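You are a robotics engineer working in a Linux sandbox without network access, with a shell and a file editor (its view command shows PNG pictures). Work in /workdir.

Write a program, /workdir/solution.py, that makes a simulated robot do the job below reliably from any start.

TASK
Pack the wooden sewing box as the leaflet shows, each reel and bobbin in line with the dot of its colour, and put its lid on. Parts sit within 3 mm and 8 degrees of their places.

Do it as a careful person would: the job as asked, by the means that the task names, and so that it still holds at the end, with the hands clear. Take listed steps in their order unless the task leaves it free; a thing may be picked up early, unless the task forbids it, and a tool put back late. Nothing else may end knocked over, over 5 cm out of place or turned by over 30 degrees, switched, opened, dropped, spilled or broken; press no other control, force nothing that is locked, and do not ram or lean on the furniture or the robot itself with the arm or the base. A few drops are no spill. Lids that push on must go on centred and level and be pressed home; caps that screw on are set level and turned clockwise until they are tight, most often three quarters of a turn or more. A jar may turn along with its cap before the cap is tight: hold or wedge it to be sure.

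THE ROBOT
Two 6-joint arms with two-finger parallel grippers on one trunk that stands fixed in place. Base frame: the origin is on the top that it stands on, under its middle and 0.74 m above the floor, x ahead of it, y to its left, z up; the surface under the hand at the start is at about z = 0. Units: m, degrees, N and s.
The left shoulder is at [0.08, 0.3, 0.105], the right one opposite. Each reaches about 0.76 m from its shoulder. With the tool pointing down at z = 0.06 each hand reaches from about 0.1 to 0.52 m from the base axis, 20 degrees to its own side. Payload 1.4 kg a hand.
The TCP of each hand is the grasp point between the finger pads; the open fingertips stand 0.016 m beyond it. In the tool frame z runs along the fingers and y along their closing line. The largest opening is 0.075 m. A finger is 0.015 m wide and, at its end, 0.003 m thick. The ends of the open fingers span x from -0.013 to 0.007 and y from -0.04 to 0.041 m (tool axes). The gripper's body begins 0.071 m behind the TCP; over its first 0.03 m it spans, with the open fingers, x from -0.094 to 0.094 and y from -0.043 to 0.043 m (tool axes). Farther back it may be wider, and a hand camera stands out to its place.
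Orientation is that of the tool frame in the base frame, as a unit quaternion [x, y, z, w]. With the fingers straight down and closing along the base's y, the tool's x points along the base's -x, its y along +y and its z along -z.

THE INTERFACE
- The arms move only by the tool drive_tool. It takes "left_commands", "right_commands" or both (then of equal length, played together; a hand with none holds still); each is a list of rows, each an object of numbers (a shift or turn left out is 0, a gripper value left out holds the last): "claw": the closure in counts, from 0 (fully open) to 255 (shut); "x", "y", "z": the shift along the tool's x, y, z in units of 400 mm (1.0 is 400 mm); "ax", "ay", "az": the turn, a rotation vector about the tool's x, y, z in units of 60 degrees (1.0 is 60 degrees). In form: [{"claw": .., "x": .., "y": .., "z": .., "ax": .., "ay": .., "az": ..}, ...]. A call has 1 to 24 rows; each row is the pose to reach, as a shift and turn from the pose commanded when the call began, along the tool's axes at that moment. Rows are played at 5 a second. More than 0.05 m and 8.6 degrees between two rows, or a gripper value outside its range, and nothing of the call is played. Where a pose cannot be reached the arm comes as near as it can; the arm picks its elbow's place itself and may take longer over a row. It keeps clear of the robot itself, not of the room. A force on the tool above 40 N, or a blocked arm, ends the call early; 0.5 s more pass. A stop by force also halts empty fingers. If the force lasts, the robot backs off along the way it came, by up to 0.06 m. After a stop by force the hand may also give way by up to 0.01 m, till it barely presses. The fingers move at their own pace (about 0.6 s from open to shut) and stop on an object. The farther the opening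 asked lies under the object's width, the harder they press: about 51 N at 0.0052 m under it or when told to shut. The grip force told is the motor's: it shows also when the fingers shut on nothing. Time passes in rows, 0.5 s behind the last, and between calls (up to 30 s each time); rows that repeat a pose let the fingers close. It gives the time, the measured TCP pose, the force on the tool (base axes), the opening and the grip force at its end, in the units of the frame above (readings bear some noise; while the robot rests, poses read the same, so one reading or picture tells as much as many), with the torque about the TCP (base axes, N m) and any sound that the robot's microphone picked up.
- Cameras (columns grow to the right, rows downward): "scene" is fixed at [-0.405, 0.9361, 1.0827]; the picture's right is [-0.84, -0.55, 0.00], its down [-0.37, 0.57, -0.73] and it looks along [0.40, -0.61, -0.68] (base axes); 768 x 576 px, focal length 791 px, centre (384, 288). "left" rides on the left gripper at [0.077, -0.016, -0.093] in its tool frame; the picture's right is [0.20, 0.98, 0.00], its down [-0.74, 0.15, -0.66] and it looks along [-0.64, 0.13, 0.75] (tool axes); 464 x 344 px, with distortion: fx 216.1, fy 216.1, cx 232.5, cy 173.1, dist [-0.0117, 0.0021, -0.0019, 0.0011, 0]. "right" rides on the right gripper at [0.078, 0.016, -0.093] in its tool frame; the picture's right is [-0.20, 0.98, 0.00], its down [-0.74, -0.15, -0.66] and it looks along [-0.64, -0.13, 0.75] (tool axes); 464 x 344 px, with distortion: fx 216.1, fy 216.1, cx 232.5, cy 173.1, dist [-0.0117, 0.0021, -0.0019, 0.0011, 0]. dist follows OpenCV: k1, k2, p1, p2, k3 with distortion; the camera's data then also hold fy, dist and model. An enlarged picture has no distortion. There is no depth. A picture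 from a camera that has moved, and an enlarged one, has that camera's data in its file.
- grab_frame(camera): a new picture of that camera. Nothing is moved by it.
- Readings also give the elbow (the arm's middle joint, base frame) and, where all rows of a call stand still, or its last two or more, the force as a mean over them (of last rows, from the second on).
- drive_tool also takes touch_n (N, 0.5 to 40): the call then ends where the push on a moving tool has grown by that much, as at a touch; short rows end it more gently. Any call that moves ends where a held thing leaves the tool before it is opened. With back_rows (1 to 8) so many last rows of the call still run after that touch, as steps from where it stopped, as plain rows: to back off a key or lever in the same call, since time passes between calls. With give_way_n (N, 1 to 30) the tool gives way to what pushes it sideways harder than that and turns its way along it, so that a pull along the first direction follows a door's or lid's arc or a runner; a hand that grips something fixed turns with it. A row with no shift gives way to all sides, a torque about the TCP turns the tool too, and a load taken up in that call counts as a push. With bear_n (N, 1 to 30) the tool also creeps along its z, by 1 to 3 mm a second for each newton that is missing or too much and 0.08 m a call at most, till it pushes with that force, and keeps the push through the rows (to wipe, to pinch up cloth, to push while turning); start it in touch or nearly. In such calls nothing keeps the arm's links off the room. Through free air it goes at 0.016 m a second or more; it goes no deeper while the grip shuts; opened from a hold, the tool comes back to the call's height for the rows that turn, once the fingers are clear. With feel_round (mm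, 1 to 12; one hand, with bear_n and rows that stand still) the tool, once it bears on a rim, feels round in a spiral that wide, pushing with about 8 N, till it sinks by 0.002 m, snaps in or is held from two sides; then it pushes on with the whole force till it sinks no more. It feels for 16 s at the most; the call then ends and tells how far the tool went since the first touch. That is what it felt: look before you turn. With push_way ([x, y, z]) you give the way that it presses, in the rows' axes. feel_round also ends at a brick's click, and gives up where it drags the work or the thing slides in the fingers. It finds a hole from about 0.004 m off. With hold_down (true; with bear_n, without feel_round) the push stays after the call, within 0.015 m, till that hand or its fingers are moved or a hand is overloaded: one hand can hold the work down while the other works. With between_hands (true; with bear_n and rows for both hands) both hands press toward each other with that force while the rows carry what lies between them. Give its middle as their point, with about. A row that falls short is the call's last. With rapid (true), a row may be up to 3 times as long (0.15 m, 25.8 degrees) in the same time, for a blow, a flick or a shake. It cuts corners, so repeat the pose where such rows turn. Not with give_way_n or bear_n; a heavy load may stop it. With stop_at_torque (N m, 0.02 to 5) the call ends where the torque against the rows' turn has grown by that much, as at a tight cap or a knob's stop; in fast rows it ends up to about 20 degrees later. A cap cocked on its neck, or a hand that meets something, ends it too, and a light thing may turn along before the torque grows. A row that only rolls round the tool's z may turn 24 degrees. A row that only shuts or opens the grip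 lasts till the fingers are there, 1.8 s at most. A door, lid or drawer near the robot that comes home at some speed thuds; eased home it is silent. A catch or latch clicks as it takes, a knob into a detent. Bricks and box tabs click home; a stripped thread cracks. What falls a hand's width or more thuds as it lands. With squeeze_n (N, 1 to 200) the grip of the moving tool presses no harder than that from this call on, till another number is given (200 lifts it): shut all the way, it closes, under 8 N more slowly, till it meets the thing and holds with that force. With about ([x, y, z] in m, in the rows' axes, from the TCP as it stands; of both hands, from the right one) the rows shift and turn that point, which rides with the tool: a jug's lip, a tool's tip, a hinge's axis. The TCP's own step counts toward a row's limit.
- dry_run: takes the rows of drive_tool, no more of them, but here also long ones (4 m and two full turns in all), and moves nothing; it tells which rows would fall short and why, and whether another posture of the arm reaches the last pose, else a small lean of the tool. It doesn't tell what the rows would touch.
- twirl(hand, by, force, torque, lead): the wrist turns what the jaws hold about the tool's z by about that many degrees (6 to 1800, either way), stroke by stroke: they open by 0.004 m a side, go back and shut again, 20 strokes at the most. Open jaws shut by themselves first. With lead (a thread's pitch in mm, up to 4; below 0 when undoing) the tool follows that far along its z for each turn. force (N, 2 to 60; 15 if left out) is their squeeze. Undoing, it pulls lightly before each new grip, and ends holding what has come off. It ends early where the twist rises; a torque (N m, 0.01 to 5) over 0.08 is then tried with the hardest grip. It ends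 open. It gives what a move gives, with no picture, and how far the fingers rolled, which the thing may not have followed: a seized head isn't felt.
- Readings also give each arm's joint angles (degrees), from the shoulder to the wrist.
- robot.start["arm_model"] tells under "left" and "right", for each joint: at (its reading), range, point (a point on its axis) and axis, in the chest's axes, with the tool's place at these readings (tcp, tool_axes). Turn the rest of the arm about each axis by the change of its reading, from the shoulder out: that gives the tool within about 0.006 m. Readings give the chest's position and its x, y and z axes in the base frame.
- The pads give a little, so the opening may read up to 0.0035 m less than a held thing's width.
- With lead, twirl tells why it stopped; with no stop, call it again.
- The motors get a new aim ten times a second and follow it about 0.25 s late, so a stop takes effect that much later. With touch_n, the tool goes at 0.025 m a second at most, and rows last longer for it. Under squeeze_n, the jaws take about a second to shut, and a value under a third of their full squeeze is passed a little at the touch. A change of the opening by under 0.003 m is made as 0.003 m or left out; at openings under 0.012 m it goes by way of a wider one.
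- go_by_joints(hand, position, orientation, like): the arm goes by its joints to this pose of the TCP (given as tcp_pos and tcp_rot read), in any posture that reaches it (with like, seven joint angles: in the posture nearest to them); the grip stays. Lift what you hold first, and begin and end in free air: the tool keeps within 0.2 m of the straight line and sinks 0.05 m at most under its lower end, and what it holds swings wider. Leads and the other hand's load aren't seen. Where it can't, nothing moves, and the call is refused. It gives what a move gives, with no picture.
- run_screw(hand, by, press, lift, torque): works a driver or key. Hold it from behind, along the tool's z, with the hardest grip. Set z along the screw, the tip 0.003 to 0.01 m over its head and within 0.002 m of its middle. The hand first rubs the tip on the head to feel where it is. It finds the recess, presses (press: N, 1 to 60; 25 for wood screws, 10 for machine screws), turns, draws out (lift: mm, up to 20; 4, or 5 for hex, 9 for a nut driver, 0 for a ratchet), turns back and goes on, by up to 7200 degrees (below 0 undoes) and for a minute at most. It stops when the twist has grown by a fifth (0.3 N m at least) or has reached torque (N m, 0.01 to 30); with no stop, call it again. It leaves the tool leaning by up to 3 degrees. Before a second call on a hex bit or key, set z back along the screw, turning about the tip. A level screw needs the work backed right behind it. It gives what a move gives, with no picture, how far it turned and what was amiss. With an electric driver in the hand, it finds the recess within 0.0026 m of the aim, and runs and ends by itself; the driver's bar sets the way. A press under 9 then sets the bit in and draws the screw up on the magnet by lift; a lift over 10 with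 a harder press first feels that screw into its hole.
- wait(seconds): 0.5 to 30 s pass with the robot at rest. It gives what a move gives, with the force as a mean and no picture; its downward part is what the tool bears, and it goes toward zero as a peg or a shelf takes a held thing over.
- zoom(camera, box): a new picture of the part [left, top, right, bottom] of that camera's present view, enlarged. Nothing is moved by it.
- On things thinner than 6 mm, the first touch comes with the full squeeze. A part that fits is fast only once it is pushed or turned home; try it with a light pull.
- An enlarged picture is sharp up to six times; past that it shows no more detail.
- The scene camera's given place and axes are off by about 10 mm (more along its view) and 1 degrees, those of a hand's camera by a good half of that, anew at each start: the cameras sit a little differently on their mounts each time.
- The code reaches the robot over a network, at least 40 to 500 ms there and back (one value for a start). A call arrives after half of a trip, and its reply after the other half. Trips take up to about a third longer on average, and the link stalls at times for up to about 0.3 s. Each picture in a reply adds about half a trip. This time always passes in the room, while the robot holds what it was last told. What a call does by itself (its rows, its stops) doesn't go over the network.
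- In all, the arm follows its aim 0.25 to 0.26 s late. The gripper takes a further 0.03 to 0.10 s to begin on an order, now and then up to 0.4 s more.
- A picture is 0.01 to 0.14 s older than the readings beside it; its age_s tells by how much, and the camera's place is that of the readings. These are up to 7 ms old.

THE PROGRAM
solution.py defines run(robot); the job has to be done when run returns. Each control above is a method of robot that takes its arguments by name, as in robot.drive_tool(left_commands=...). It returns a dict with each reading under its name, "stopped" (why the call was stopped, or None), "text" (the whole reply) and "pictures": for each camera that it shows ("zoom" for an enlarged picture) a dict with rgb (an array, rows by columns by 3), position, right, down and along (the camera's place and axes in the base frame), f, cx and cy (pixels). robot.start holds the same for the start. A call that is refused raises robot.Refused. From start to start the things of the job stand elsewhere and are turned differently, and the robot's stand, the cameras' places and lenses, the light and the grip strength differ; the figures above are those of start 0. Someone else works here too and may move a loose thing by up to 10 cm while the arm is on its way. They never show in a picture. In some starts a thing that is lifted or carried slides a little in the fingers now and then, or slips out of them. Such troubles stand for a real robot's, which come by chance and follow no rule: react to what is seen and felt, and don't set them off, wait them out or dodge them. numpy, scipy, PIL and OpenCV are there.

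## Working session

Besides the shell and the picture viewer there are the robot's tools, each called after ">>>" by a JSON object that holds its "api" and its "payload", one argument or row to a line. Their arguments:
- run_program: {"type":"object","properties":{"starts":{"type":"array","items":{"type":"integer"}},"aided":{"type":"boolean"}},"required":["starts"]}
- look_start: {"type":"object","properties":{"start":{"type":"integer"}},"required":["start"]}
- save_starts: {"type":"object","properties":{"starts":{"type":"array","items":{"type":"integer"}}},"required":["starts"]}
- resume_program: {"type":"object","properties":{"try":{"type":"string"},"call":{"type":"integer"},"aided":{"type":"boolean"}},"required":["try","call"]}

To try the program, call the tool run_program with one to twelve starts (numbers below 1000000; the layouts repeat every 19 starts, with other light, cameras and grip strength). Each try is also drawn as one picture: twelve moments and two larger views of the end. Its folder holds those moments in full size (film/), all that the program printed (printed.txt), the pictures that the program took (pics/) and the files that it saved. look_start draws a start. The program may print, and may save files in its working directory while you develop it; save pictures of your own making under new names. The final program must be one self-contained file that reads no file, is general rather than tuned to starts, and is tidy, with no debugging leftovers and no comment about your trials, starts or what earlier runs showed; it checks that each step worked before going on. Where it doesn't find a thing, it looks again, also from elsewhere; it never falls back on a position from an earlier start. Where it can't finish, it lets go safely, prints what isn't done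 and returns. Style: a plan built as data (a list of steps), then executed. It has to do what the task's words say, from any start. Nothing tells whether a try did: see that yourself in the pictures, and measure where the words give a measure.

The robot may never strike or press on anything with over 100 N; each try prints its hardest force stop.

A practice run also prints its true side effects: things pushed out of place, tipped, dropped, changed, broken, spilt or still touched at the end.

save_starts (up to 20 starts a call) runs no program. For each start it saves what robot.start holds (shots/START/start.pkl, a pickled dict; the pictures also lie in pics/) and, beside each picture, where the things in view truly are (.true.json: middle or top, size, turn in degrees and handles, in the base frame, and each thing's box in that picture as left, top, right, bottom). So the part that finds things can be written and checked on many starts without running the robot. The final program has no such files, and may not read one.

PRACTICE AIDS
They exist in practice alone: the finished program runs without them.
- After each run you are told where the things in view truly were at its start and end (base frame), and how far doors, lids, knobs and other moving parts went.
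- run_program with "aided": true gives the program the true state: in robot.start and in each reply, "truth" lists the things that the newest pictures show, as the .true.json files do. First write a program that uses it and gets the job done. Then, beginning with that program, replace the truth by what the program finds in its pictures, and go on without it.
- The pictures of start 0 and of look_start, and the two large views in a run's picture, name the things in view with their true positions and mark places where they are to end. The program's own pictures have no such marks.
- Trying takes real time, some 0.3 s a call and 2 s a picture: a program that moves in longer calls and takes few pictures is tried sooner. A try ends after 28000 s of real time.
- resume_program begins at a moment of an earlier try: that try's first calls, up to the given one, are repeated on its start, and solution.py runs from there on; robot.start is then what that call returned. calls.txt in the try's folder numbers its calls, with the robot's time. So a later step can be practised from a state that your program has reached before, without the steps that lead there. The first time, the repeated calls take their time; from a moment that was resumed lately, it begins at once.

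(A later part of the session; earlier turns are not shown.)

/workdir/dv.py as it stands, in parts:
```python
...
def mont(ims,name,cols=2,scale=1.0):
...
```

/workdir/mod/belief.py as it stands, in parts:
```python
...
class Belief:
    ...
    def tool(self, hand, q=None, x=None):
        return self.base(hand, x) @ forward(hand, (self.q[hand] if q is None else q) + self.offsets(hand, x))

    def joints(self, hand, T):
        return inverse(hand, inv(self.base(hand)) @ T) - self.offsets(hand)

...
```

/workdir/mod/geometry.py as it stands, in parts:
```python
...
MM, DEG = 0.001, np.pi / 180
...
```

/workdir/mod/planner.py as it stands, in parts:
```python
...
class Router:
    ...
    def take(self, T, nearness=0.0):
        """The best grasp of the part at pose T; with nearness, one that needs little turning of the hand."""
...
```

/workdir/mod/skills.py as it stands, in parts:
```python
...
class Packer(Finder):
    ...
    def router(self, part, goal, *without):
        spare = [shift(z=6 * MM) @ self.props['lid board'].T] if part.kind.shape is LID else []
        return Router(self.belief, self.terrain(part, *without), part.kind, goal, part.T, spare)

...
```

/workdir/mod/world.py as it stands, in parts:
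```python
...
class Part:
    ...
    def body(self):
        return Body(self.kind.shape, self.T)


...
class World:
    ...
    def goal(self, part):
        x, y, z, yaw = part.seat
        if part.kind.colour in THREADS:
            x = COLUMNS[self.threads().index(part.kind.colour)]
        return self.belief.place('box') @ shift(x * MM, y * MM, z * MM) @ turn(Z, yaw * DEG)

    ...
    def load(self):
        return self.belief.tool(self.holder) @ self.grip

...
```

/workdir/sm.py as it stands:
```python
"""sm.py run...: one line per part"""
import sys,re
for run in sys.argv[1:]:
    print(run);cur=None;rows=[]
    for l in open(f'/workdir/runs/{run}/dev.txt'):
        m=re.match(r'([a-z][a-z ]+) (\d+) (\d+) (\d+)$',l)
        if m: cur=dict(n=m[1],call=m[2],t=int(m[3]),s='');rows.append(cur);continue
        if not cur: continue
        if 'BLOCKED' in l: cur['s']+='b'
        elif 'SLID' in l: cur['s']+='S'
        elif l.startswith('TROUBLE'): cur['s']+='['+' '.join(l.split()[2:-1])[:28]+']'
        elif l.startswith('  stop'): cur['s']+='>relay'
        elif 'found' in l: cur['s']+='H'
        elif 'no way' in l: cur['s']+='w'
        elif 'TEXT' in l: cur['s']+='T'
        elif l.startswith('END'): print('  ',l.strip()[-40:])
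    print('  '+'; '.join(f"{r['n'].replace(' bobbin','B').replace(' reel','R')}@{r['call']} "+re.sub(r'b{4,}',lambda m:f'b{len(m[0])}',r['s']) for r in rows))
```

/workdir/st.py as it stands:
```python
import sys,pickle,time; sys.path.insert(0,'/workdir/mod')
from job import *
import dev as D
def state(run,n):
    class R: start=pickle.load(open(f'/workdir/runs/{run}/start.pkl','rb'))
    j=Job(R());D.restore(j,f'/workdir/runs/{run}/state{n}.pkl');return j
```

>>> {"api": "run_program", "payload": {
  "starts": [1008,1039,1021,1022,1004,1025,1018,1036],
  "aided": true
}}

```text
start 1008: the program ran to its end; ended at 1097 s after 690 calls; force stops 0; side effects: none; picture: runs/034_start1008/film.png
truly, at the start (base frame, m): wooden sewing box middle [0.314, 0.195, 0.034], turned -166.0 degrees; cotton reel middle [0.435, -0.096, 0.028], turned -90.0 degrees; plastic bobbin middle [0.246, -0.169, 0.012], turned 125.0 degrees; cotton reel middle [0.388, -0.109, 0.028], turned 11.0 degrees; plastic bobbin middle [0.424, 0.009, 0.012], turned 125.0 degrees; cotton reel middle [0.487, -0.224, 0.015], turned -180.0 degrees; plastic bobbin middle [0.189, -0.157, 0.006], turned 98.0 degrees; cotton reel middle [0.435, -0.034, 0.028], turned -90.0 degrees; plastic bobbin middle [0.151, 0.01, 0.006], turned -131.0 degrees; cotton reel middle [0.435, -0.158, 0.028], turned -90.0 degrees; plastic bobbin middle [0.315, -0.158, 0.012], turned -90.0 degrees; pink tape measure middle [0.283, 0.005, 0.015], turned -4.0 degrees; green pincushion middle [0.329, -0.111, 0.026], turned 77.0 degrees; brass thimble middle [0.396, -0.066, 0.017], turned 108.0 degrees; purple needle tube middle [0.379, -0.218, 0.008], turned -1.0 degrees; blue marking chalk middle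 [0.375, 0.028, 0.026], turned -90.0 degrees
truly, at the end (base frame, m): wooden sewing box middle [0.316, 0.201, 0.034], turned -166.0 degrees; sewing box lid middle [0.316, 0.2, 0.08], turned -166.0 degrees; parts board middle [0.344, 0.57, 0.005], turned -85.0 degrees; parts board middle [0.365, -0.064, 0.01], turned -90.0 degrees
The sewing box is packed and its lid is on.

start 1039: the program ran to its end; ended at 1099 s after 702 calls; force stops 0; side effects: none; picture: runs/034_start1039/film.png
truly, at the start (base frame, m): wooden sewing box middle [0.31, 0.132, 0.034], turned -90.0 degrees; cotton reel middle [0.385, -0.196, 0.028], turned -90.0 degrees; plastic bobbin middle [0.044, -0.164, 0.006], turned -122.0 degrees; cotton reel middle [0.325, -0.258, 0.028], turned -90.0 degrees; plastic bobbin middle [0.303, -0.145, 0.012], turned -149.0 degrees; cotton reel middle [0.372, -0.046, 0.028], turned -157.0 degrees; plastic bobbin middle [0.118, -0.094, 0.006], turned -106.0 degrees; cotton reel middle [0.352, -0.138, 0.028], turned -100.0 degrees; plastic bobbin middle [0.14, -0.047, 0.006], turned -159.0 degrees; cotton reel middle [0.373, -0.325, 0.015], turned 1.0 degrees; plastic bobbin middle [0.287, -0.289, 0.01], turned 73.0 degrees; pink tape measure middle [0.24, -0.075, 0.015], turned -90.0 degrees; green pincushion middle [0.265, -0.196, 0.026], turned -90.0 degrees; brass thimble middle [0.438, -0.298, 0.011], turned 132.0 degrees; purple needle tube middle [0.278, -0.249, 0.032], turned 9.0 degrees; blue marking chalk middle [0.325, -0.072, 0.026], turned -90.0 degrees
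truly, at the end (base frame, m): wooden sewing box middle [0.305, 0.132, 0.034], turned -90.0 degrees; cotton reel middle [0.355, 0.24, 0.03], turned 8.0 degrees; plastic bobbin middle [0.044, -0.164, 0.006], turned -122.0 degrees; cotton reel middle [0.355, 0.204, 0.03], turned -41.0 degrees; plastic bobbin middle [0.249, 0.203, 0.038], turned -84.0 degrees; cotton reel middle [0.355, 0.166, 0.03], turned -73.0 degrees; plastic bobbin middle [0.249, 0.166, 0.038], turned -108.0 degrees; cotton reel middle [0.356, 0.129, 0.03], turned -53.0 degrees; plastic bobbin middle [0.249, 0.128, 0.038], turned -99.0 degrees; cotton reel middle [0.356, 0.092, 0.03], turned -57.0 degrees; plastic bobbin middle [0.25, 0.091, 0.038], turned -89.0 degrees; pink tape measure middle [0.24, -0.075, 0.015], turned -90.0 degrees; green pincushion middle [0.265, -0.196, 0.026], turned -90.0 degrees; brass thimble middle [0.438, -0.298, 0.011], turned 132.0 degrees; purple needle tube middle [0.278, -0.249, 0.032], turned 9.0 degrees; blue marking chalk middle [0.325, -0.072, 0.026], turned -90.0 degrees
put the reels on their pegs: the yellow reel is not seen where it was
put the bobbins on their pins: the white bobbin is not seen where it was
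put the bobbins on their pins: the white bobbin is not seen where it was
put the bobbins on their pins: the fingers missed the white bobbin
put the bobbins on their pins: the white bobbin is not seen where it was
put the bobbins on their pins: the white bobbin is not seen where it was
put the bobbins on their pins: the white bobbin is not seen where it was
put the bobbins on their pins: the white bobbin is not seen where it was
put the bobbins on their pins: the white bobbin is not seen where it was
put the bobbins on their pins: the fingers missed the white bobbin
put the bobbins on their pins: the white bobbin is not seen where it was
put the bobbins on their pins: the white bobbin is not seen where it was
put the bobbins on their pins: the white bobbin is not seen where it was
put the bobbins on their pins: the white bobbin could not be packed
Not done: put the bobbins on their pins; put the tape measure in its ring; put in the pincushion, the thimble and the chalk; put in the needle tube; slide the divider in; check the packed box; put the lid on; check the lid

start 1021: the program ran to its end; ended at 1036 s after 729 calls; force stops 0; side effects: none; picture: runs/034_start1021/film.png
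truly, at the start (base frame, m): wooden sewing box middle [0.319, 0.226, 0.034], turned 13.0 degrees; cotton reel middle [0.385, -0.092, 0.028], turned 167.0 degrees; plastic bobbin middle [0.21, -0.085, 0.006], turned 134.0 degrees; cotton reel middle [0.331, -0.042, 0.028], turned 140.0 degrees; plastic bobbin middle [0.32, -0.191, 0.01], turned -70.0 degrees; cotton reel middle [0.432, 0.091, 0.015], turned -7.0 degrees; plastic bobbin middle [0.148, 0.004, 0.006], turned 4.0 degrees; cotton reel middle [0.435, -0.034, 0.028], turned -90.0 degrees; plastic bobbin middle [0.178, 0.056, 0.006], turned -177.0 degrees; cotton reel middle [0.37, -0.175, 0.028], turned 146.0 degrees; plastic bobbin middle [0.478, 0.061, 0.01], turned -104.0 degrees; pink tape measure middle [0.29, 0.025, 0.015], turned -90.0 degrees; green pincushion middle [0.315, -0.096, 0.026], turned -90.0 degrees; brass thimble middle [0.393, -0.024, 0.017], turned 139.0 degrees; purple needle tube middle [0.519, -0.091, 0.026], turned -43.0 degrees; blue marking chalk middle [0.375, 0.028, 0.026], turned -90.0 degrees
truly, at the end (base frame, m): wooden sewing box middle [0.321, 0.218, 0.034], turned 13.0 degrees; sewing box lid middle [0.322, 0.218, 0.08], turned 13.0 degrees; parts board middle [0.348, 0.515, 0.005], turned -95.0 degrees; parts board middle [0.366, -0.065, 0.01], turned -90.0 degrees
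put the tape measure in its ring: the tape measure is not seen where it was
The sewing box is packed and its lid is on.

start 1022: the program ran to its end; ended at 638 s after 453 calls; force stops 0; side effects: none; picture: runs/034_start1022/film.png
truly, at the start (base frame, m): wooden sewing box middle [0.365, 0.245, 0.034], turned -90.0 degrees; cotton reel middle [0.445, -0.028, 0.028], turned 149.0 degrees; plastic bobbin middle [0.071, -0.157, 0.006], turned -88.0 degrees; cotton reel middle [0.375, -0.158, 0.028], turned -90.0 degrees; plastic bobbin middle [0.315, -0.034, 0.012], turned -90.0 degrees; cotton reel middle [0.435, 0.028, 0.028], turned -90.0 degrees; plastic bobbin middle [0.127, -0.138, 0.006], turned -80.0 degrees; cotton reel middle [0.482, -0.201, 0.025], turned -171.0 degrees; plastic bobbin middle [0.121, -0.061, 0.006], turned -43.0 degrees; cotton reel middle [0.426, -0.141, 0.028], turned 29.0 degrees; plastic bobbin middle [0.315, -0.158, 0.012], turned -90.0 degrees; pink tape measure middle [0.154, 0.062, 0.009], turned 152.0 degrees; green pincushion middle [0.347, -0.091, 0.026], turned 109.0 degrees; brass thimble middle [0.428, -0.085, 0.017], turned 178.0 degrees; purple needle tube middle [0.303, 0.067, 0.026], turned 132.0 degrees; blue marking chalk middle [0.375, 0.028, 0.026], turned -90.0 degrees
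truly, at the end (base frame, m): wooden sewing box middle [0.279, 0.265, 0.034], turned -88.0 degrees; cotton reel middle [0.324, 0.374, 0.03], turned -158.0 degrees; plastic bobbin middle [0.071, -0.157, 0.006], turned -88.0 degrees; cotton reel middle [0.326, 0.338, 0.03], turned -124.0 degrees; plastic bobbin middle [0.22, 0.334, 0.038], turned -77.0 degrees; cotton reel middle [0.327, 0.301, 0.03], turned -44.0 degrees; plastic bobbin middle [0.221, 0.297, 0.038], turned -164.0 degrees; cotton reel middle [0.329, 0.264, 0.03], turned 147.0 degrees; plastic bobbin middle [0.223, 0.259, 0.038], turned 60.0 degrees; cotton reel middle [0.33, 0.227, 0.03], turned 47.0 degrees; plastic bobbin middle [0.224, 0.223, 0.038], turned 106.0 degrees; pink tape measure middle [0.154, 0.062, 0.009], turned 152.0 degrees; green pincushion middle [0.347, -0.091, 0.026], turned 109.0 degrees; brass thimble middle [0.428, -0.085, 0.017], turned 178.0 degrees; purple needle tube middle [0.303, 0.067, 0.026], turned 132.0 degrees; blue marking chalk middle [0.375, 0.028, 0.026], turned -90.0 degrees
put the reels on their pegs: the box is not seen where it was
put the bobbins on their pins: the left arm did not get there
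put the bobbins on their pins: the left arm did not get there
put the bobbins on their pins: the left arm did not get there
put the bobbins on their pins: the left arm did not get there
put the bobbins on their pins: the left arm did not get there
put the bobbins on their pins: the left arm did not get there
put the bobbins on their pins: the left arm did not get there
put the bobbins on their pins: the left arm did not get there
put the bobbins on their pins: the left arm did not get there
put the bobbins on their pins: the left arm did not get there
put the bobbins on their pins: the left arm did not get there
put the bobbins on their pins: the left arm did not get there
put the bobbins on their pins: the white bobbin could not be packed
Not done: put the bobbins on their pins; put the tape measure in its ring; put in the pincushion, the thimble and the chalk; put in the needle tube; slide the divider in; check the packed box; put the lid on; check the lid

start 1004: the program ran to its end; ended at 1116 s after 770 calls; force stops 0; side effects: none; picture: runs/034_start1004/film.png
truly, at the start (base frame, m): wooden sewing box middle [0.383, 0.14, 0.034], turned -88.0 degrees; cotton reel middle [0.435, -0.196, 0.028], turned -90.0 degrees; plastic bobbin middle [0.111, -0.11, 0.006], turned -138.0 degrees; cotton reel middle [0.353, -0.302, 0.025], turned -174.0 degrees; plastic bobbin middle [0.338, -0.127, 0.012], turned -25.0 degrees; cotton reel middle [0.435, -0.072, 0.028], turned -90.0 degrees; plastic bobbin middle [0.286, -0.133, 0.012], turned -53.0 degrees; cotton reel middle [0.435, -0.134, 0.028], turned -90.0 degrees; plastic bobbin middle [0.106, -0.051, 0.006], turned 23.0 degrees; cotton reel middle [0.47, -0.321, 0.015], turned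 -172.0 degrees; plastic bobbin middle [0.306, -0.278, 0.012], turned 1.0 degrees; pink tape measure middle [0.18, -0.049, 0.009], turned 170.0 degrees; green pincushion middle [0.315, -0.196, 0.026], turned -90.0 degrees; brass thimble middle [0.346, -0.257, 0.017], turned 115.0 degrees; purple needle tube middle [0.415, -0.033, 0.026], turned -154.0 degrees; blue marking chalk middle [0.375, -0.072, 0.026], turned -90.0 degrees
truly, at the end (base frame, m): wooden sewing box middle [0.379, 0.138, 0.034], turned -87.0 degrees; sewing box lid middle [0.379, 0.138, 0.08], turned -87.0 degrees; parts board middle [0.358, 0.453, 0.005], turned -92.0 degrees; parts board middle [0.364, -0.165, 0.01], turned -90.0 degrees; yellow t-shirt middle [0.362, 0.741, 0.032], its own corners (two of the hem, then the upper outer ends) [[0.441, 0.745, 0.001], [0.369, 0.737, 0.001], [0.313, 0.839, 0.001], [0.417, 0.664, 0.001]], the middle of its top edge [0.278, 0.764, 0.005], 20% lying open
put the bobbins on their pins: the fingers missed the white bobbin
The sewing box is packed and its lid is on.

start 1025: the program ran to its end; ended at 1048 s after 759 calls; force stops 0; side effects: none; picture: runs/034_start1025/film.png
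truly, at the start (base frame, m): wooden sewing box middle [0.393, 0.13, 0.034], turned -87.0 degrees; cotton reel middle [0.435, -0.196, 0.028], turned -90.0 degrees; plastic bobbin middle [0.279, -0.299, 0.006], turned 93.0 degrees; cotton reel middle [0.376, -0.186, 0.028], turned -75.0 degrees; plastic bobbin middle [0.315, -0.134, 0.012], turned -90.0 degrees; cotton reel middle [0.449, -0.055, 0.028], turned -125.0 degrees; plastic bobbin middle [0.257, -0.162, 0.012], turned -92.0 degrees; cotton reel middle [0.435, -0.134, 0.028], turned -90.0 degrees; plastic bobbin middle [0.041, -0.09, 0.006], turned -102.0 degrees; cotton reel middle [0.433, -0.303, 0.025], turned -145.0 degrees; plastic bobbin middle [0.315, -0.258, 0.012], turned -90.0 degrees; pink tape measure middle [0.29, -0.075, 0.015], turned -90.0 degrees; green pincushion middle [0.315, -0.196, 0.026], turned -90.0 degrees; brass thimble middle [0.49, -0.298, 0.011], turned 49.0 degrees; purple needle tube middle [0.375, -0.134, 0.032], turned -90.0 degrees; blue marking chalk middle [0.375, -0.072, 0.026], turned -90.0 degrees
truly, at the end (base frame, m): wooden sewing box middle [0.392, 0.127, 0.034], turned -87.0 degrees; sewing box lid middle [0.392, 0.127, 0.08], turned -87.0 degrees; parts board middle [0.334, 0.473, 0.005], turned -70.0 degrees; parts board middle [0.366, -0.164, 0.01], turned -90.0 degrees; yellow t-shirt middle [0.362, 0.741, 0.032], its own corners (two of the hem, then the upper outer ends) [[0.441, 0.745, 0.001], [0.369, 0.737, 0.001], [0.313, 0.839, 0.001], [0.417, 0.664, 0.001]], the middle of its top edge [0.278, 0.764, 0.005], 20% lying open; folded blue t-shirt middle [0.105, 0.86, 0.031], turned -89.0 degrees; folded blue t-shirt middle [0.115, 0.864, 0.01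], turned -91.0 degrees
put the reels on their pegs: the white reel is not seen where it was
The sewing box is packed and its lid is on.

start 1018: the program ran to its end; ended at 1001 s after 686 calls; force stops 0; side effects: none; picture: runs/034_start1018/film.png
truly, at the start (base frame, m): wooden sewing box middle [0.349, 0.232, 0.034], turned -82.0 degrees; cotton reel middle [0.368, -0.082, 0.028], turned -76.0 degrees; plastic bobbin middle [0.267, -0.017, 0.012], turned -5.0 degrees; cotton reel middle [0.375, -0.176, 0.028], turned -21.0 degrees; plastic bobbin middle [0.518, -0.079, 0.006], turned 98.0 degrees; cotton reel middle [0.424, 0.048, 0.028], turned 160.0 degrees; plastic bobbin middle [0.147, -0.119, 0.006], turned 60.0 degrees; cotton reel middle [0.435, -0.034, 0.028], turned -90.0 degrees; plastic bobbin middle [0.095, -0.151, 0.006], turned -15.0 degrees; cotton reel middle [0.435, -0.158, 0.028], turned -90.0 degrees; plastic bobbin middle [0.315, -0.158, 0.012], turned -90.0 degrees; pink tape measure middle [0.149, 0.061, 0.009], turned 25.0 degrees; green pincushion middle [0.315, -0.096, 0.026], turned -90.0 degrees; brass thimble middle [0.484, -0.181, 0.017], turned 65.0 degrees; purple needle tube middle [0.492, 0.046, 0.032], turned -125.0 degrees; blue marking chalk middle [0.375, 0.028, 0.026], turned -90.0 degrees
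truly, at the end (base frame, m): wooden sewing box middle [0.35, 0.232, 0.034], turned -83.0 degrees; sewing box lid middle [0.351, 0.232, 0.08], turned -83.0 degrees; parts board middle [0.319, 0.565, 0.005], turned -73.0 degrees; parts board middle [0.364, -0.065, 0.01], turned -90.0 degrees
put the bobbins on their pins: the left arm fell short
put the bobbins on their pins: the black bobbin is not seen where it was
The sewing box is packed and its lid is on.

start 1036: the program ran to its end; ended at 1171 s after 762 calls; force stops 0; side effects: none; picture: runs/034_start1036/film.png
truly, at the start (base frame, m): wooden sewing box middle [0.311, 0.233, 0.034], turned -174.0 degrees; cotton reel middle [0.435, -0.096, 0.028], turned -90.0 degrees; plastic bobbin middle [0.092, -0.167, 0.006], turned -73.0 degrees; cotton reel middle [0.38, -0.199, 0.025], turned 71.0 degrees; plastic bobbin middle [0.513, -0.192, 0.006], turned -67.0 degrees; cotton reel middle [0.435, 0.028, 0.028], turned -90.0 degrees; plastic bobbin middle [0.121, 0.012, 0.006], turned 14.0 degrees; cotton reel middle [0.401, -0.031, 0.028], turned 11.0 degrees; plastic bobbin middle [0.118, -0.121, 0.006], turned -111.0 degrees; cotton reel middle [0.439, -0.146, 0.028], turned 5.0 degrees; plastic bobbin middle [0.431, -0.19, 0.01], turned -19.0 degrees; pink tape measure middle [0.29, 0.025, 0.015], turned -90.0 degrees; green pincushion middle [0.301, -0.095, 0.026], turned -17.0 degrees; brass thimble middle [0.52, -0.105, 0.011], turned -23.0 degrees; purple needle tube middle [0.353, -0.044, 0.032], turned 176.0 degrees; blue marking chalk middle [0.375, 0.028, 0.026], turned -90.0 degrees
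truly, at the end (base frame, m): wooden sewing box middle [0.31, 0.245, 0.034], turned -174.0 degrees; sewing box lid middle [0.31, 0.244, 0.08], turned 6.0 degrees; parts board middle [0.311, 0.567, 0.005], turned -96.0 degrees; parts board middle [0.364, -0.065, 0.01], turned -90.0 degrees
put the bobbins on their pins: the left arm fell short
The sewing box is packed and its lid is on.
```

```bash
cd /workdir; python sm.py $(cd runs; ls -d 034*) | cut -c1-900; ls runs/034_start1039/pics | wc -l; grep -n -m1 -A22 "^white bobbin" runs/034_start1039/dev.txt | cut -c1-170;  grep -n -m1 -A14 "^white bobbin" runs/034_start1022/dev.txt | cut -c1-220
```

```text
034_start1004
   END [] 770 1116.1 1274
  redR@47 ; blueR@82 ; whiteR@114 ; blackR@145 >relay; blackR@168 ; yellowR@204 >relay; yellowR@228 ; whiteB@271 [fingers missed the white bob]; redB@287 ; yellowB@320 b; blackB@357 ; blueB@392 ; whiteB@427 H; tape measure@473 ; thimble@506 ; chalk@536 b; pincushion@575 b; needle tube@617 SSb; divider@661 b; lid@727 
034_start1008
   END [] 690 1096.7 1187
  blueR@47 ; yellowR@82 ; blackR@119 ; whiteR@157 ; redR@188 >relay; redR@212 ; blueB@248 S; blackB@282 ; redB@315 ; yellowB@346 ; whiteB@377 ; tape measure@409 ; chalk@437 b; thimble@475 ; pincushion@505 ; needle tube@534 >relay; needle tube@560 ; divider@594 ; lid@649 
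034_start1018
   END [] 686 1000.5 1116
  redR@49 ; blueR@83 ; whiteR@118 ; blackR@149 ; yellowR@178 ; redB@210 ; whiteB@241 ; blueB@273 [left arm fell short]; yellowB@278 b; blueB@313 w; blackB@350 [black bobbin is not seen whe]; blackB@360 H>relay; blackB@387 ; tape measure@424 ; chalk@453 bb; pincushion@495 ; thimble@525 ; needle tube@559 ; divider@595 ; lid@643 
034_start1021
   END [] 729 1035.6 1165
  blackR@47 ; blueR@81 ; whiteR@112 ; yellowR@143 ; redR@174 >relay; redR@198 ; blueB@239 ; redB@270 ; whiteB@301 ; yellowB@331 ; blackB@361 ; tape measure@397 [tape measure is not seen whe]; tape measure@409 H; chalk@446 ; pincushion@482 ; thimble@513 ; needle tube@542 S>relay; needle tube@571 ; divider@608 >relay; divider@633 ; lid@691 
034_start1022
    lid on', 'check the lid'] 453 638.4 734
  redR@47 ; redR@74 ; whiteR@95 ; yellowR@130 SS; blackR@174 ; blueR@205 >relay; blueR@229 ; blueB@263 S; redB@294 ; blackB@323 ; yellowB@355 ; whiteB@387 [left arm did not get there]; whiteB@392 [left arm did not get there]; whiteB@397 [left arm did not get there]; whiteB@402 w[left arm did not get there]; whiteB@411 [left arm did not get there]; whiteB@416 [left arm did not get there]; whiteB@421 [left arm did not get there]; whiteB@426 [left arm did not get there]; whiteB@431 [left arm did not get there]; whiteB@436 [left arm did not get there]; whiteB@441 [left arm did not get there]; whiteB@446 [left arm did not get there]; whiteB@451 [white bobbin could not be pa]
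034_start1025
   END [] 759 1048.3 1172
  redR@74 ; yellowR@110 b; blackR@153 ; blueR@188 ; whiteR@223 [white reel is not seen where]; whiteR@232 H>relay; whiteR@259 ; redB@292 ; yellowB@323 b; blackB@365 ; blueB@401 ; whiteB@433 >relay; whiteB@457 S; tape measure@492 ; chalk@525 ; pincushion@559 b; thimble@600 ; needle tube@634 b; divider@670 ; lid@714 
034_start1036
   END [] 762 1171.0 1309
  redR@45 ; blueR@79 ; yellowR@111 ; whiteR@147 b; blackR@188 >relay; blackR@212 ; blueB@248 ; redB@281 ; whiteB@314 [left arm fell short]; whiteB@324 ; blackB@355 >relay; blackB@380 ; yellowB@417 S>relay; yellowB@440 ; tape measure@475 ; chalk@507 Sbb; pincushion@549 b; thimble@588 ; needle tube@622 b; divider@668 ; lid@718 
034_start1039
   id on', 'check the lid'] 702 1099.0 1232
  redR@53 ; blueR@86 b; whiteR@126 ; blackR@162 >relay; blackR@184 ; yellowR@219 ww>relay; yellowR@249 [yellow reel is not seen wher]; yellowR@260 H; blueB@302 ; redB@337 ; yellowB@370 ; whiteB@406 [white bobbin is not seen whe]; blackB@416 b11; whiteB@507 H[white bobbin is not seen whe]; whiteB@545 H[fingers missed the white bob]; whiteB@563 H[white bobbin is not seen whe]; whiteB@577 H[white bobbin is not seen whe]; whiteB@591 H[white bobbin is not seen whe]; whiteB@612 H[white bobbin is not seen whe]; whiteB@626 H[white bobbin is not seen whe]; whiteB@640 H[fingers missed the white bob]; whiteB@658 H[white bobbin is not seen whe]; whiteB@672 H[white bobbin is not seen whe]; whiteB@686 H[white bobbin is not seen whe]; whiteB@700 [white bobbin could not be pa]
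444
175:white bobbin 406 649 725
176-    0.42/0.00 0.75/0.00 seen 1.00 study [12.9 -8.9  1.3] tilt 53.8 TRUE [-53.9 201.1  -1.3] t0
177-TROUBLE the white bobbin is not seen where it was 412
178-  landmark 0.90
179-black bobbin 416 665 739
180-    0.63/0.66 0.63/0.66 seen 1.00 study [ 0.1 -0.  -0.7] tilt 0.3 TRUE [ 1.2 -0.3  0.2] t0
181-  take right cost 2.7 room 6.3 above -0.0
182-  down [0.1 1.5 0.4] [-0.  -0.3  0.1 -0.1  0.1 -0.1]
183-  grip 19.2 20.0 [ 1.1 -0.3  0.8]
184-    0.73/0.76 0.73/0.77 seen 0.97 load [-0.7 -0.4  0.3] [-0.1 -0.1  0.1] TRUE [ 0.1  0.  -0.4] t1
185-  put cost 2.6 room 4.7 True [254.  202.4  32.1]
186-    box 0.74    0.91/0.73 0.91/0.73 seen 0.97 load [ 0.1  0.  -0.1] [-0.1 -0.   0. ] TRUE [-0.5 -1.3 -0.2] t1
187-    box 0.71    0.80/0.76 0.80/0.75 seen 0.97 load [-0. -0. -0.] [ 0. -0. -0.] TRUE [-0.3 -0.9 -0.2] t0
188-  hover [0. 0. 0.] [ 0.1  0.5 -0.2] 0.7
189-  in 4.2 lag 3.9 [-1.4  0.1 -0. ] 8.1 [0.2 1.8 0.9]
190-    box 0.72    0.71/0.78 0.71/0.78 seen 0.97 load [ 0.   0.  -0.1] [-0.1 -0.1  0.1] TRUE [-0.2 -1.2 -0.3] t0
191-  BLOCKED [-0.5  0.3  0.1] rest 2.8 felt [-1.4  0.1 -0. ] 1.1
192-  hover [1. 0. 0.] [ 0.3 -0.1  0. ] 1.7
193-  in 4.2 lag 5.0 [-0.8 -0.6  0. ] 9.3 [1.3 1.  2.1]
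194-    box 0.72    0.77/0.76 0.77/0.76 seen 0.97 load [ 0.   0.  -0.1] [-0.1 -0.1  0.1] TRUE [-1.  -0.8  0.1] t0
195-  BLOCKED [-0.1  0.1  0.1] rest 2.2 felt [-0.8 -0.6  0. ] -0.1
196-  hover [2. 0. 0.] [ 0.3 -0.   0.1] 4.2
197-  in 4.2 lag 4.2 [-0.6 -0.3  0.1] 8.6 [0.7 0.1 2.2]
161:white bobbin 387 563 659
162-  LAG [ 0.1  3.3  1.9 -1.1  1.4 -0.3] [-1.1  6.4  6.4]
163-TROUBLE the left arm did not get there 391
164-  landmark 0.88
165-white bobbin 392 572 666
166-  LAG [-0.1  3.3  1.4 -1.2  1.   0.2] [0.4 5.9 8.8]
167-TROUBLE the left arm did not get there 396
168-  landmark 0.87
169-white bobbin 397 577 672
170-  LAG [-0.6  3.   1.3 -1.2  2.  -0.5] [ 2.2  6.8 11.5]
171-TROUBLE the left arm did not get there 401
172-  landmark 0.88
173-white bobbin 402 583 677
174-  DRY left hand would fall short: row 21, 22 (row 21: the arm would meet the robot's body; short by 0.008 m and 0.0 degrees; no clear posture reaches the last pose from here; it does with the tool turned by [ -73.2  
175-  DRY left hand would fall short: row 21, 22 (row 21: the arm would meet the robot's body; short by 0.005 m and 0.0 degrees; no clear posture reaches the last pose from here; it does with the tool turned by [ -73.2  
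```

```bash
cd /workdir && export OMP_NUM_THREADS=1 && grep "hunt\|found\|unseen\|study.*" runs/034_start1039/dev.txt | grep -v "^    0.[89]" | tail -32 | cut -c1-120; python - <<'E'
import pickle,numpy as np,sys
from st import *
f=open('runs/034_start1022/log.pkl','rb')
try:
    while 1:
        n,a,o=pickle.load(f)
        if 386<=n<=392 and 'left_commands' in a: print(n,len(a['left_commands']),o['left_joint angles'],o['left_tcp_pos'],o['left_contact_force'],o['left_elbow'])
except EOFError: pass
j=state('034_start1022',387);p=j.parts['white bobbin'];print(p.body.centre/MM)
m=j.router(p,j.goal(p)).take(p.T);print(m.hand,m.cost,m.tool[:3,3]/MM,m.lift,j.belief.joints(m.hand,m.tool)/DEG)
E
sed -n 85,139p mod/geometry.py
```

```text
  found yellow reel [ 147.5 -162.6   21.9] [ 0. -0.  1.]
    0.78/0.72 0.78/0.72 seen 1.00 study [-0.1  0.2  0.1] tilt 32.7 TRUE [ 3.4  1.1 -0.3] t33
    0.42/0.00 0.75/0.00 seen 1.00 study [12.9 -8.9  1.3] tilt 53.8 TRUE [-53.9 201.1  -1.3] t0
    0.63/0.66 0.63/0.66 seen 1.00 study [ 0.1 -0.  -0.7] tilt 0.3 TRUE [ 1.2 -0.3  0.2] t0
  hunt white bobbin [279.9 164.4  18.7] 0.53 8
  hunt white bobbin [451.5 376.6  10.3] 0.56 9
  found white bobbin [451.5 350.3  10. ] [-1.  0. -0.]
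    0.72/0.09 0.31/0.12 seen 1.00 study [-1.5  1.2 -0.3] tilt 89.9 TRUE [-199.2 -149.5   28.3] t0
  hunt white bobbin [450.8 390.3   9.4] 0.55 0
  found white bobbin [449.  394.2  10.3] [-1.  0. -0.]
  hunt white bobbin [442.9 517.9   9.6] 0.55 0
  found white bobbin [443.1 509.9  10.1] [-1.  0. -0.]
    0.78/0.05 0.86/0.02 seen 1.00 study [-2.1 -0.5 -1.6] tilt 89.8 TRUE [-190.3 -307.4   29.5] t0
  hunt white bobbin [443.4 521.6   9.7] 0.51 0
  found white bobbin [443.4 516.5  10.5] [-1.  0. -0.]
  hunt white bobbin [369.9 645.4   9.7] 0.53 0
  hunt white bobbin [438.4 555.7  12.4] 0.49 1
  found white bobbin [446.  527.3   9.8] [-1. -0. -0.]
  hunt white bobbin [443.3 463.   12.9] 0.62 0
  found white bobbin [445.6 468.4  10.1] [-1. -0. -0.]
    0.78/0.05 0.74/0.06 seen 1.00 study [-2.8 -0.8 -1.7] tilt 89.5 TRUE [-192.1 -265.6   29.6] t0
  hunt white bobbin [443.9 504.8  10.2] 0.58 0
  found white bobbin [447.  519.3  10.2] [-1. -0.  0.]
  hunt white bobbin [450.9 377.1  10.1] 0.52 0
  found white bobbin [451.1 367.    9.6] [-1.  0. -0.]
  hunt white bobbin [450.9 428.2  10. ] 0.55 0
  found white bobbin [447.7 464.2  10.1] [-1. -0. -0.]
    0.79/0.05 0.65/0.09 seen 1.00 study [-2.  -0.7 -1.5] tilt 89.6 TRUE [-195.  -261.4   29.4] t0
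  hunt white bobbin [451.8 415.9   9.7] 0.55 0
  found white bobbin [450.3 411.8  10.6] [-1. -0.  0.]
  hunt white bobbin [450.  463.6  10. ] 0.54 0
  found white bobbin [449.  468.3  10.2] [-1.  0.  0.]
389 23 [74.2, 34.1, 0.0, 77.8, 64.2, 69.2, 101.6] [0.0846, -0.1515, 0.0748] [-1.1, 6.4, 6.4] [0.1061, 0.1379, 0.3241]
390 3 [74.0, 34.0, 0.0, 77.6, 64.5, 68.7, 101.6] [0.0847, -0.1514, 0.0776] [-0.9, 3.9, -1.1] [0.1058, 0.1388, 0.3241]
391 3 [74.1, 33.1, 0.0, 73.7, 68.6, 68.6, 101.6] [0.0841, -0.1525, 0.1011] [1.4, -3.2, 0.1] [0.1048, 0.1419, 0.3259]
[  70.5 -157.2    5.8]
left 1.6514309514318262 [  72.2 -156.3   19.5] 0.016482944003725707 [ -74.1   38.4   81.9   59.9  -19.4 -102. ]

SIDE = {'left': 1, 'right': -1}
SHOULDER = {hand: np.array([0.06, 0.3 * side, 0.105]) for hand, side in SIDE.items()}
LOWEST, HIGHEST = np.array([[-148, -88, 2, -88, -88, -118], [148, 118, 175, 88, 88, 118]]) * DEG
UPPER_ARM, FOREARM, FOREARM_RISE, WRIST = 0.264, 0.245, 0.06, 0.074
FLANGE = shift(0.1663, 0, -0.044) @ turn(Y, 90 * DEG)
LINKS = ((np.eye(4), Z), (shift(0.02), Y), (shift(z=UPPER_ARM) @ turn(Y, -90 * DEG), Y),
         (shift(FOREARM, 0, FOREARM_RISE), Y), (shift(WRIST), Z), (np.eye(4), X))
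# Balls that enclose an arm: link, x, y, z, radius (mm). Link 6 is the tool.
BALLS = np.array([(0, 0, 0, -70, 48), (0, 12, 0, -10, 55), *((1, 0, 0, z, 40) for z in range(50, 240, 30)), (1, 0, 0, 264, 62),
                  (2, 10, 0, 45, 64), (2, 55, 0, 55, 58), *((2, x, 0, 60, 38) for x in range(95, 220, 30)), (2, 245, 0, 60, 52),
                  (3, 35, 0, 40, 48), (3, 74, 0, 60, 46), (4, 10, 0, 0, 42), (5, 55, 0, 0, 42), (6, -44, 0, -80, 55),
                  *((6, x, y, -68, 32) for x in (-72, -38, -4) for y in (-45, 45)), (6, -10, 27, -20, 38), (6, -10, -27, -20, 38),
                  (6, 20, 0, -118, 28), (6, 52, 0, -110, 26), (6, 83, 0, -100, 34)])
POLE = np.array([*((max(-0.365 * (z - 0.1), -0.15), 0, z, 0.024) for z in np.arange(0.16, 0.66, 0.02)), *((-0.113, y, 0.645, 0.044) for y in (-0.028, 0.028))])
FOOT = np.array([(0, 0, z, 0.05) for z in np.arange(0, 0.045, 0.01)])


def link_poses(hand, q):
    poses, T = [], shift(*SHOULDER[hand])
    for i, (offset, axis) in enumerate(LINKS):
        T = T @ offset @ turn(axis, q[..., i])
        poses.append(T)
    return np.stack([*poses, T @ FLANGE], -3)


def forward(hand, q):
    return link_poses(hand, q)[..., -1, :, :]


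def arm_balls(hand, q):
    T = link_poses(hand, q)[..., BALLS[:, 0], :3, :]
    centres = (T[..., :3] @ (BALLS[:, 1:4, None] * MM))[..., 0] + T[..., 3]
    return np.concatenate([centres, np.broadcast_to(BALLS[:, 4:] * MM, (*centres.shape[:-1], 1))], -1)


def inverse(hand, T):
    """The joint angles for tool poses; out of reach, the elbow's angle lies beyond its range."""
    T = shift(*-SHOULDER[hand]) @ T @ inv(FLANGE)
    base = np.arctan2(T[..., Y, 3], T[..., X, 3])
    T = turn(Z, -base) @ T
    pitch = np.arctan2(-T[..., Z, X], T[..., X, X])
    out, up = T[..., X, 3] - 0.02 - WRIST * np.cos(pitch), T[..., Z, 3] + WRIST * np.sin(pitch)
    fore = np.hypot(FOREARM, FOREARM_RISE)
    cosine = (out ** 2 + up ** 2 - UPPER_ARM ** 2 - fore ** 2) / (2 * UPPER_ARM * fore)
    bend = np.arccos(np.clip(cosine, -1, 1))
    shoulder = np.arctan2(out, up) - np.arctan2(fore * np.sin(bend), UPPER_ARM + fore * np.cos(bend))
    elbow = bend + np.arctan2(FOREARM_RISE, FOREARM)
    return np.stack([base, shoulder, np.where(cosine < 1, elbow, -1.0), pitch - shoulder - elbow + np.pi / 2,
                     np.arcsin(np.clip(T[..., Y, X], -1, 1)), np.arctan2(-T[..., Y, Z], T[..., Y, Y])], -1)


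def joint_room(q):
    """How far the joints are from their stops, and the elbow from being stretched."""
    return np.minimum(np.minimum(q - LOWEST, HIGHEST - q).min(-1), (q[..., 2] - 28 * DEG) / 2)
```

```bash
cd /workdir && ls runs/034_start1022/film; python - <<'E'
from dv import *
fs=sorted(glob.glob('runs/034_start1022/pics/*.png'))[-3:]
print(fs)
ims=[np.array(Image.open(f).convert('RGB')) for f in sorted(glob.glob('runs/034_start1022/film/*.png'))[-4:]]
mont([cv2.resize(i,(640,480)) for i in ims],'a',2)
E
```

```text
00_0s.png
01_23s.png
02_55s.png
03_99s.png
04_124s.png
05_158s.png
06_212s.png
07_267s.png
08_334s.png
09_415s.png
10_545s.png
11_638s.png
['runs/034_start1022/pics/485_zoom.png', 'runs/034_start1022/pics/490_zoom.png', 'runs/034_start1022/pics/495_zoom.png']
```

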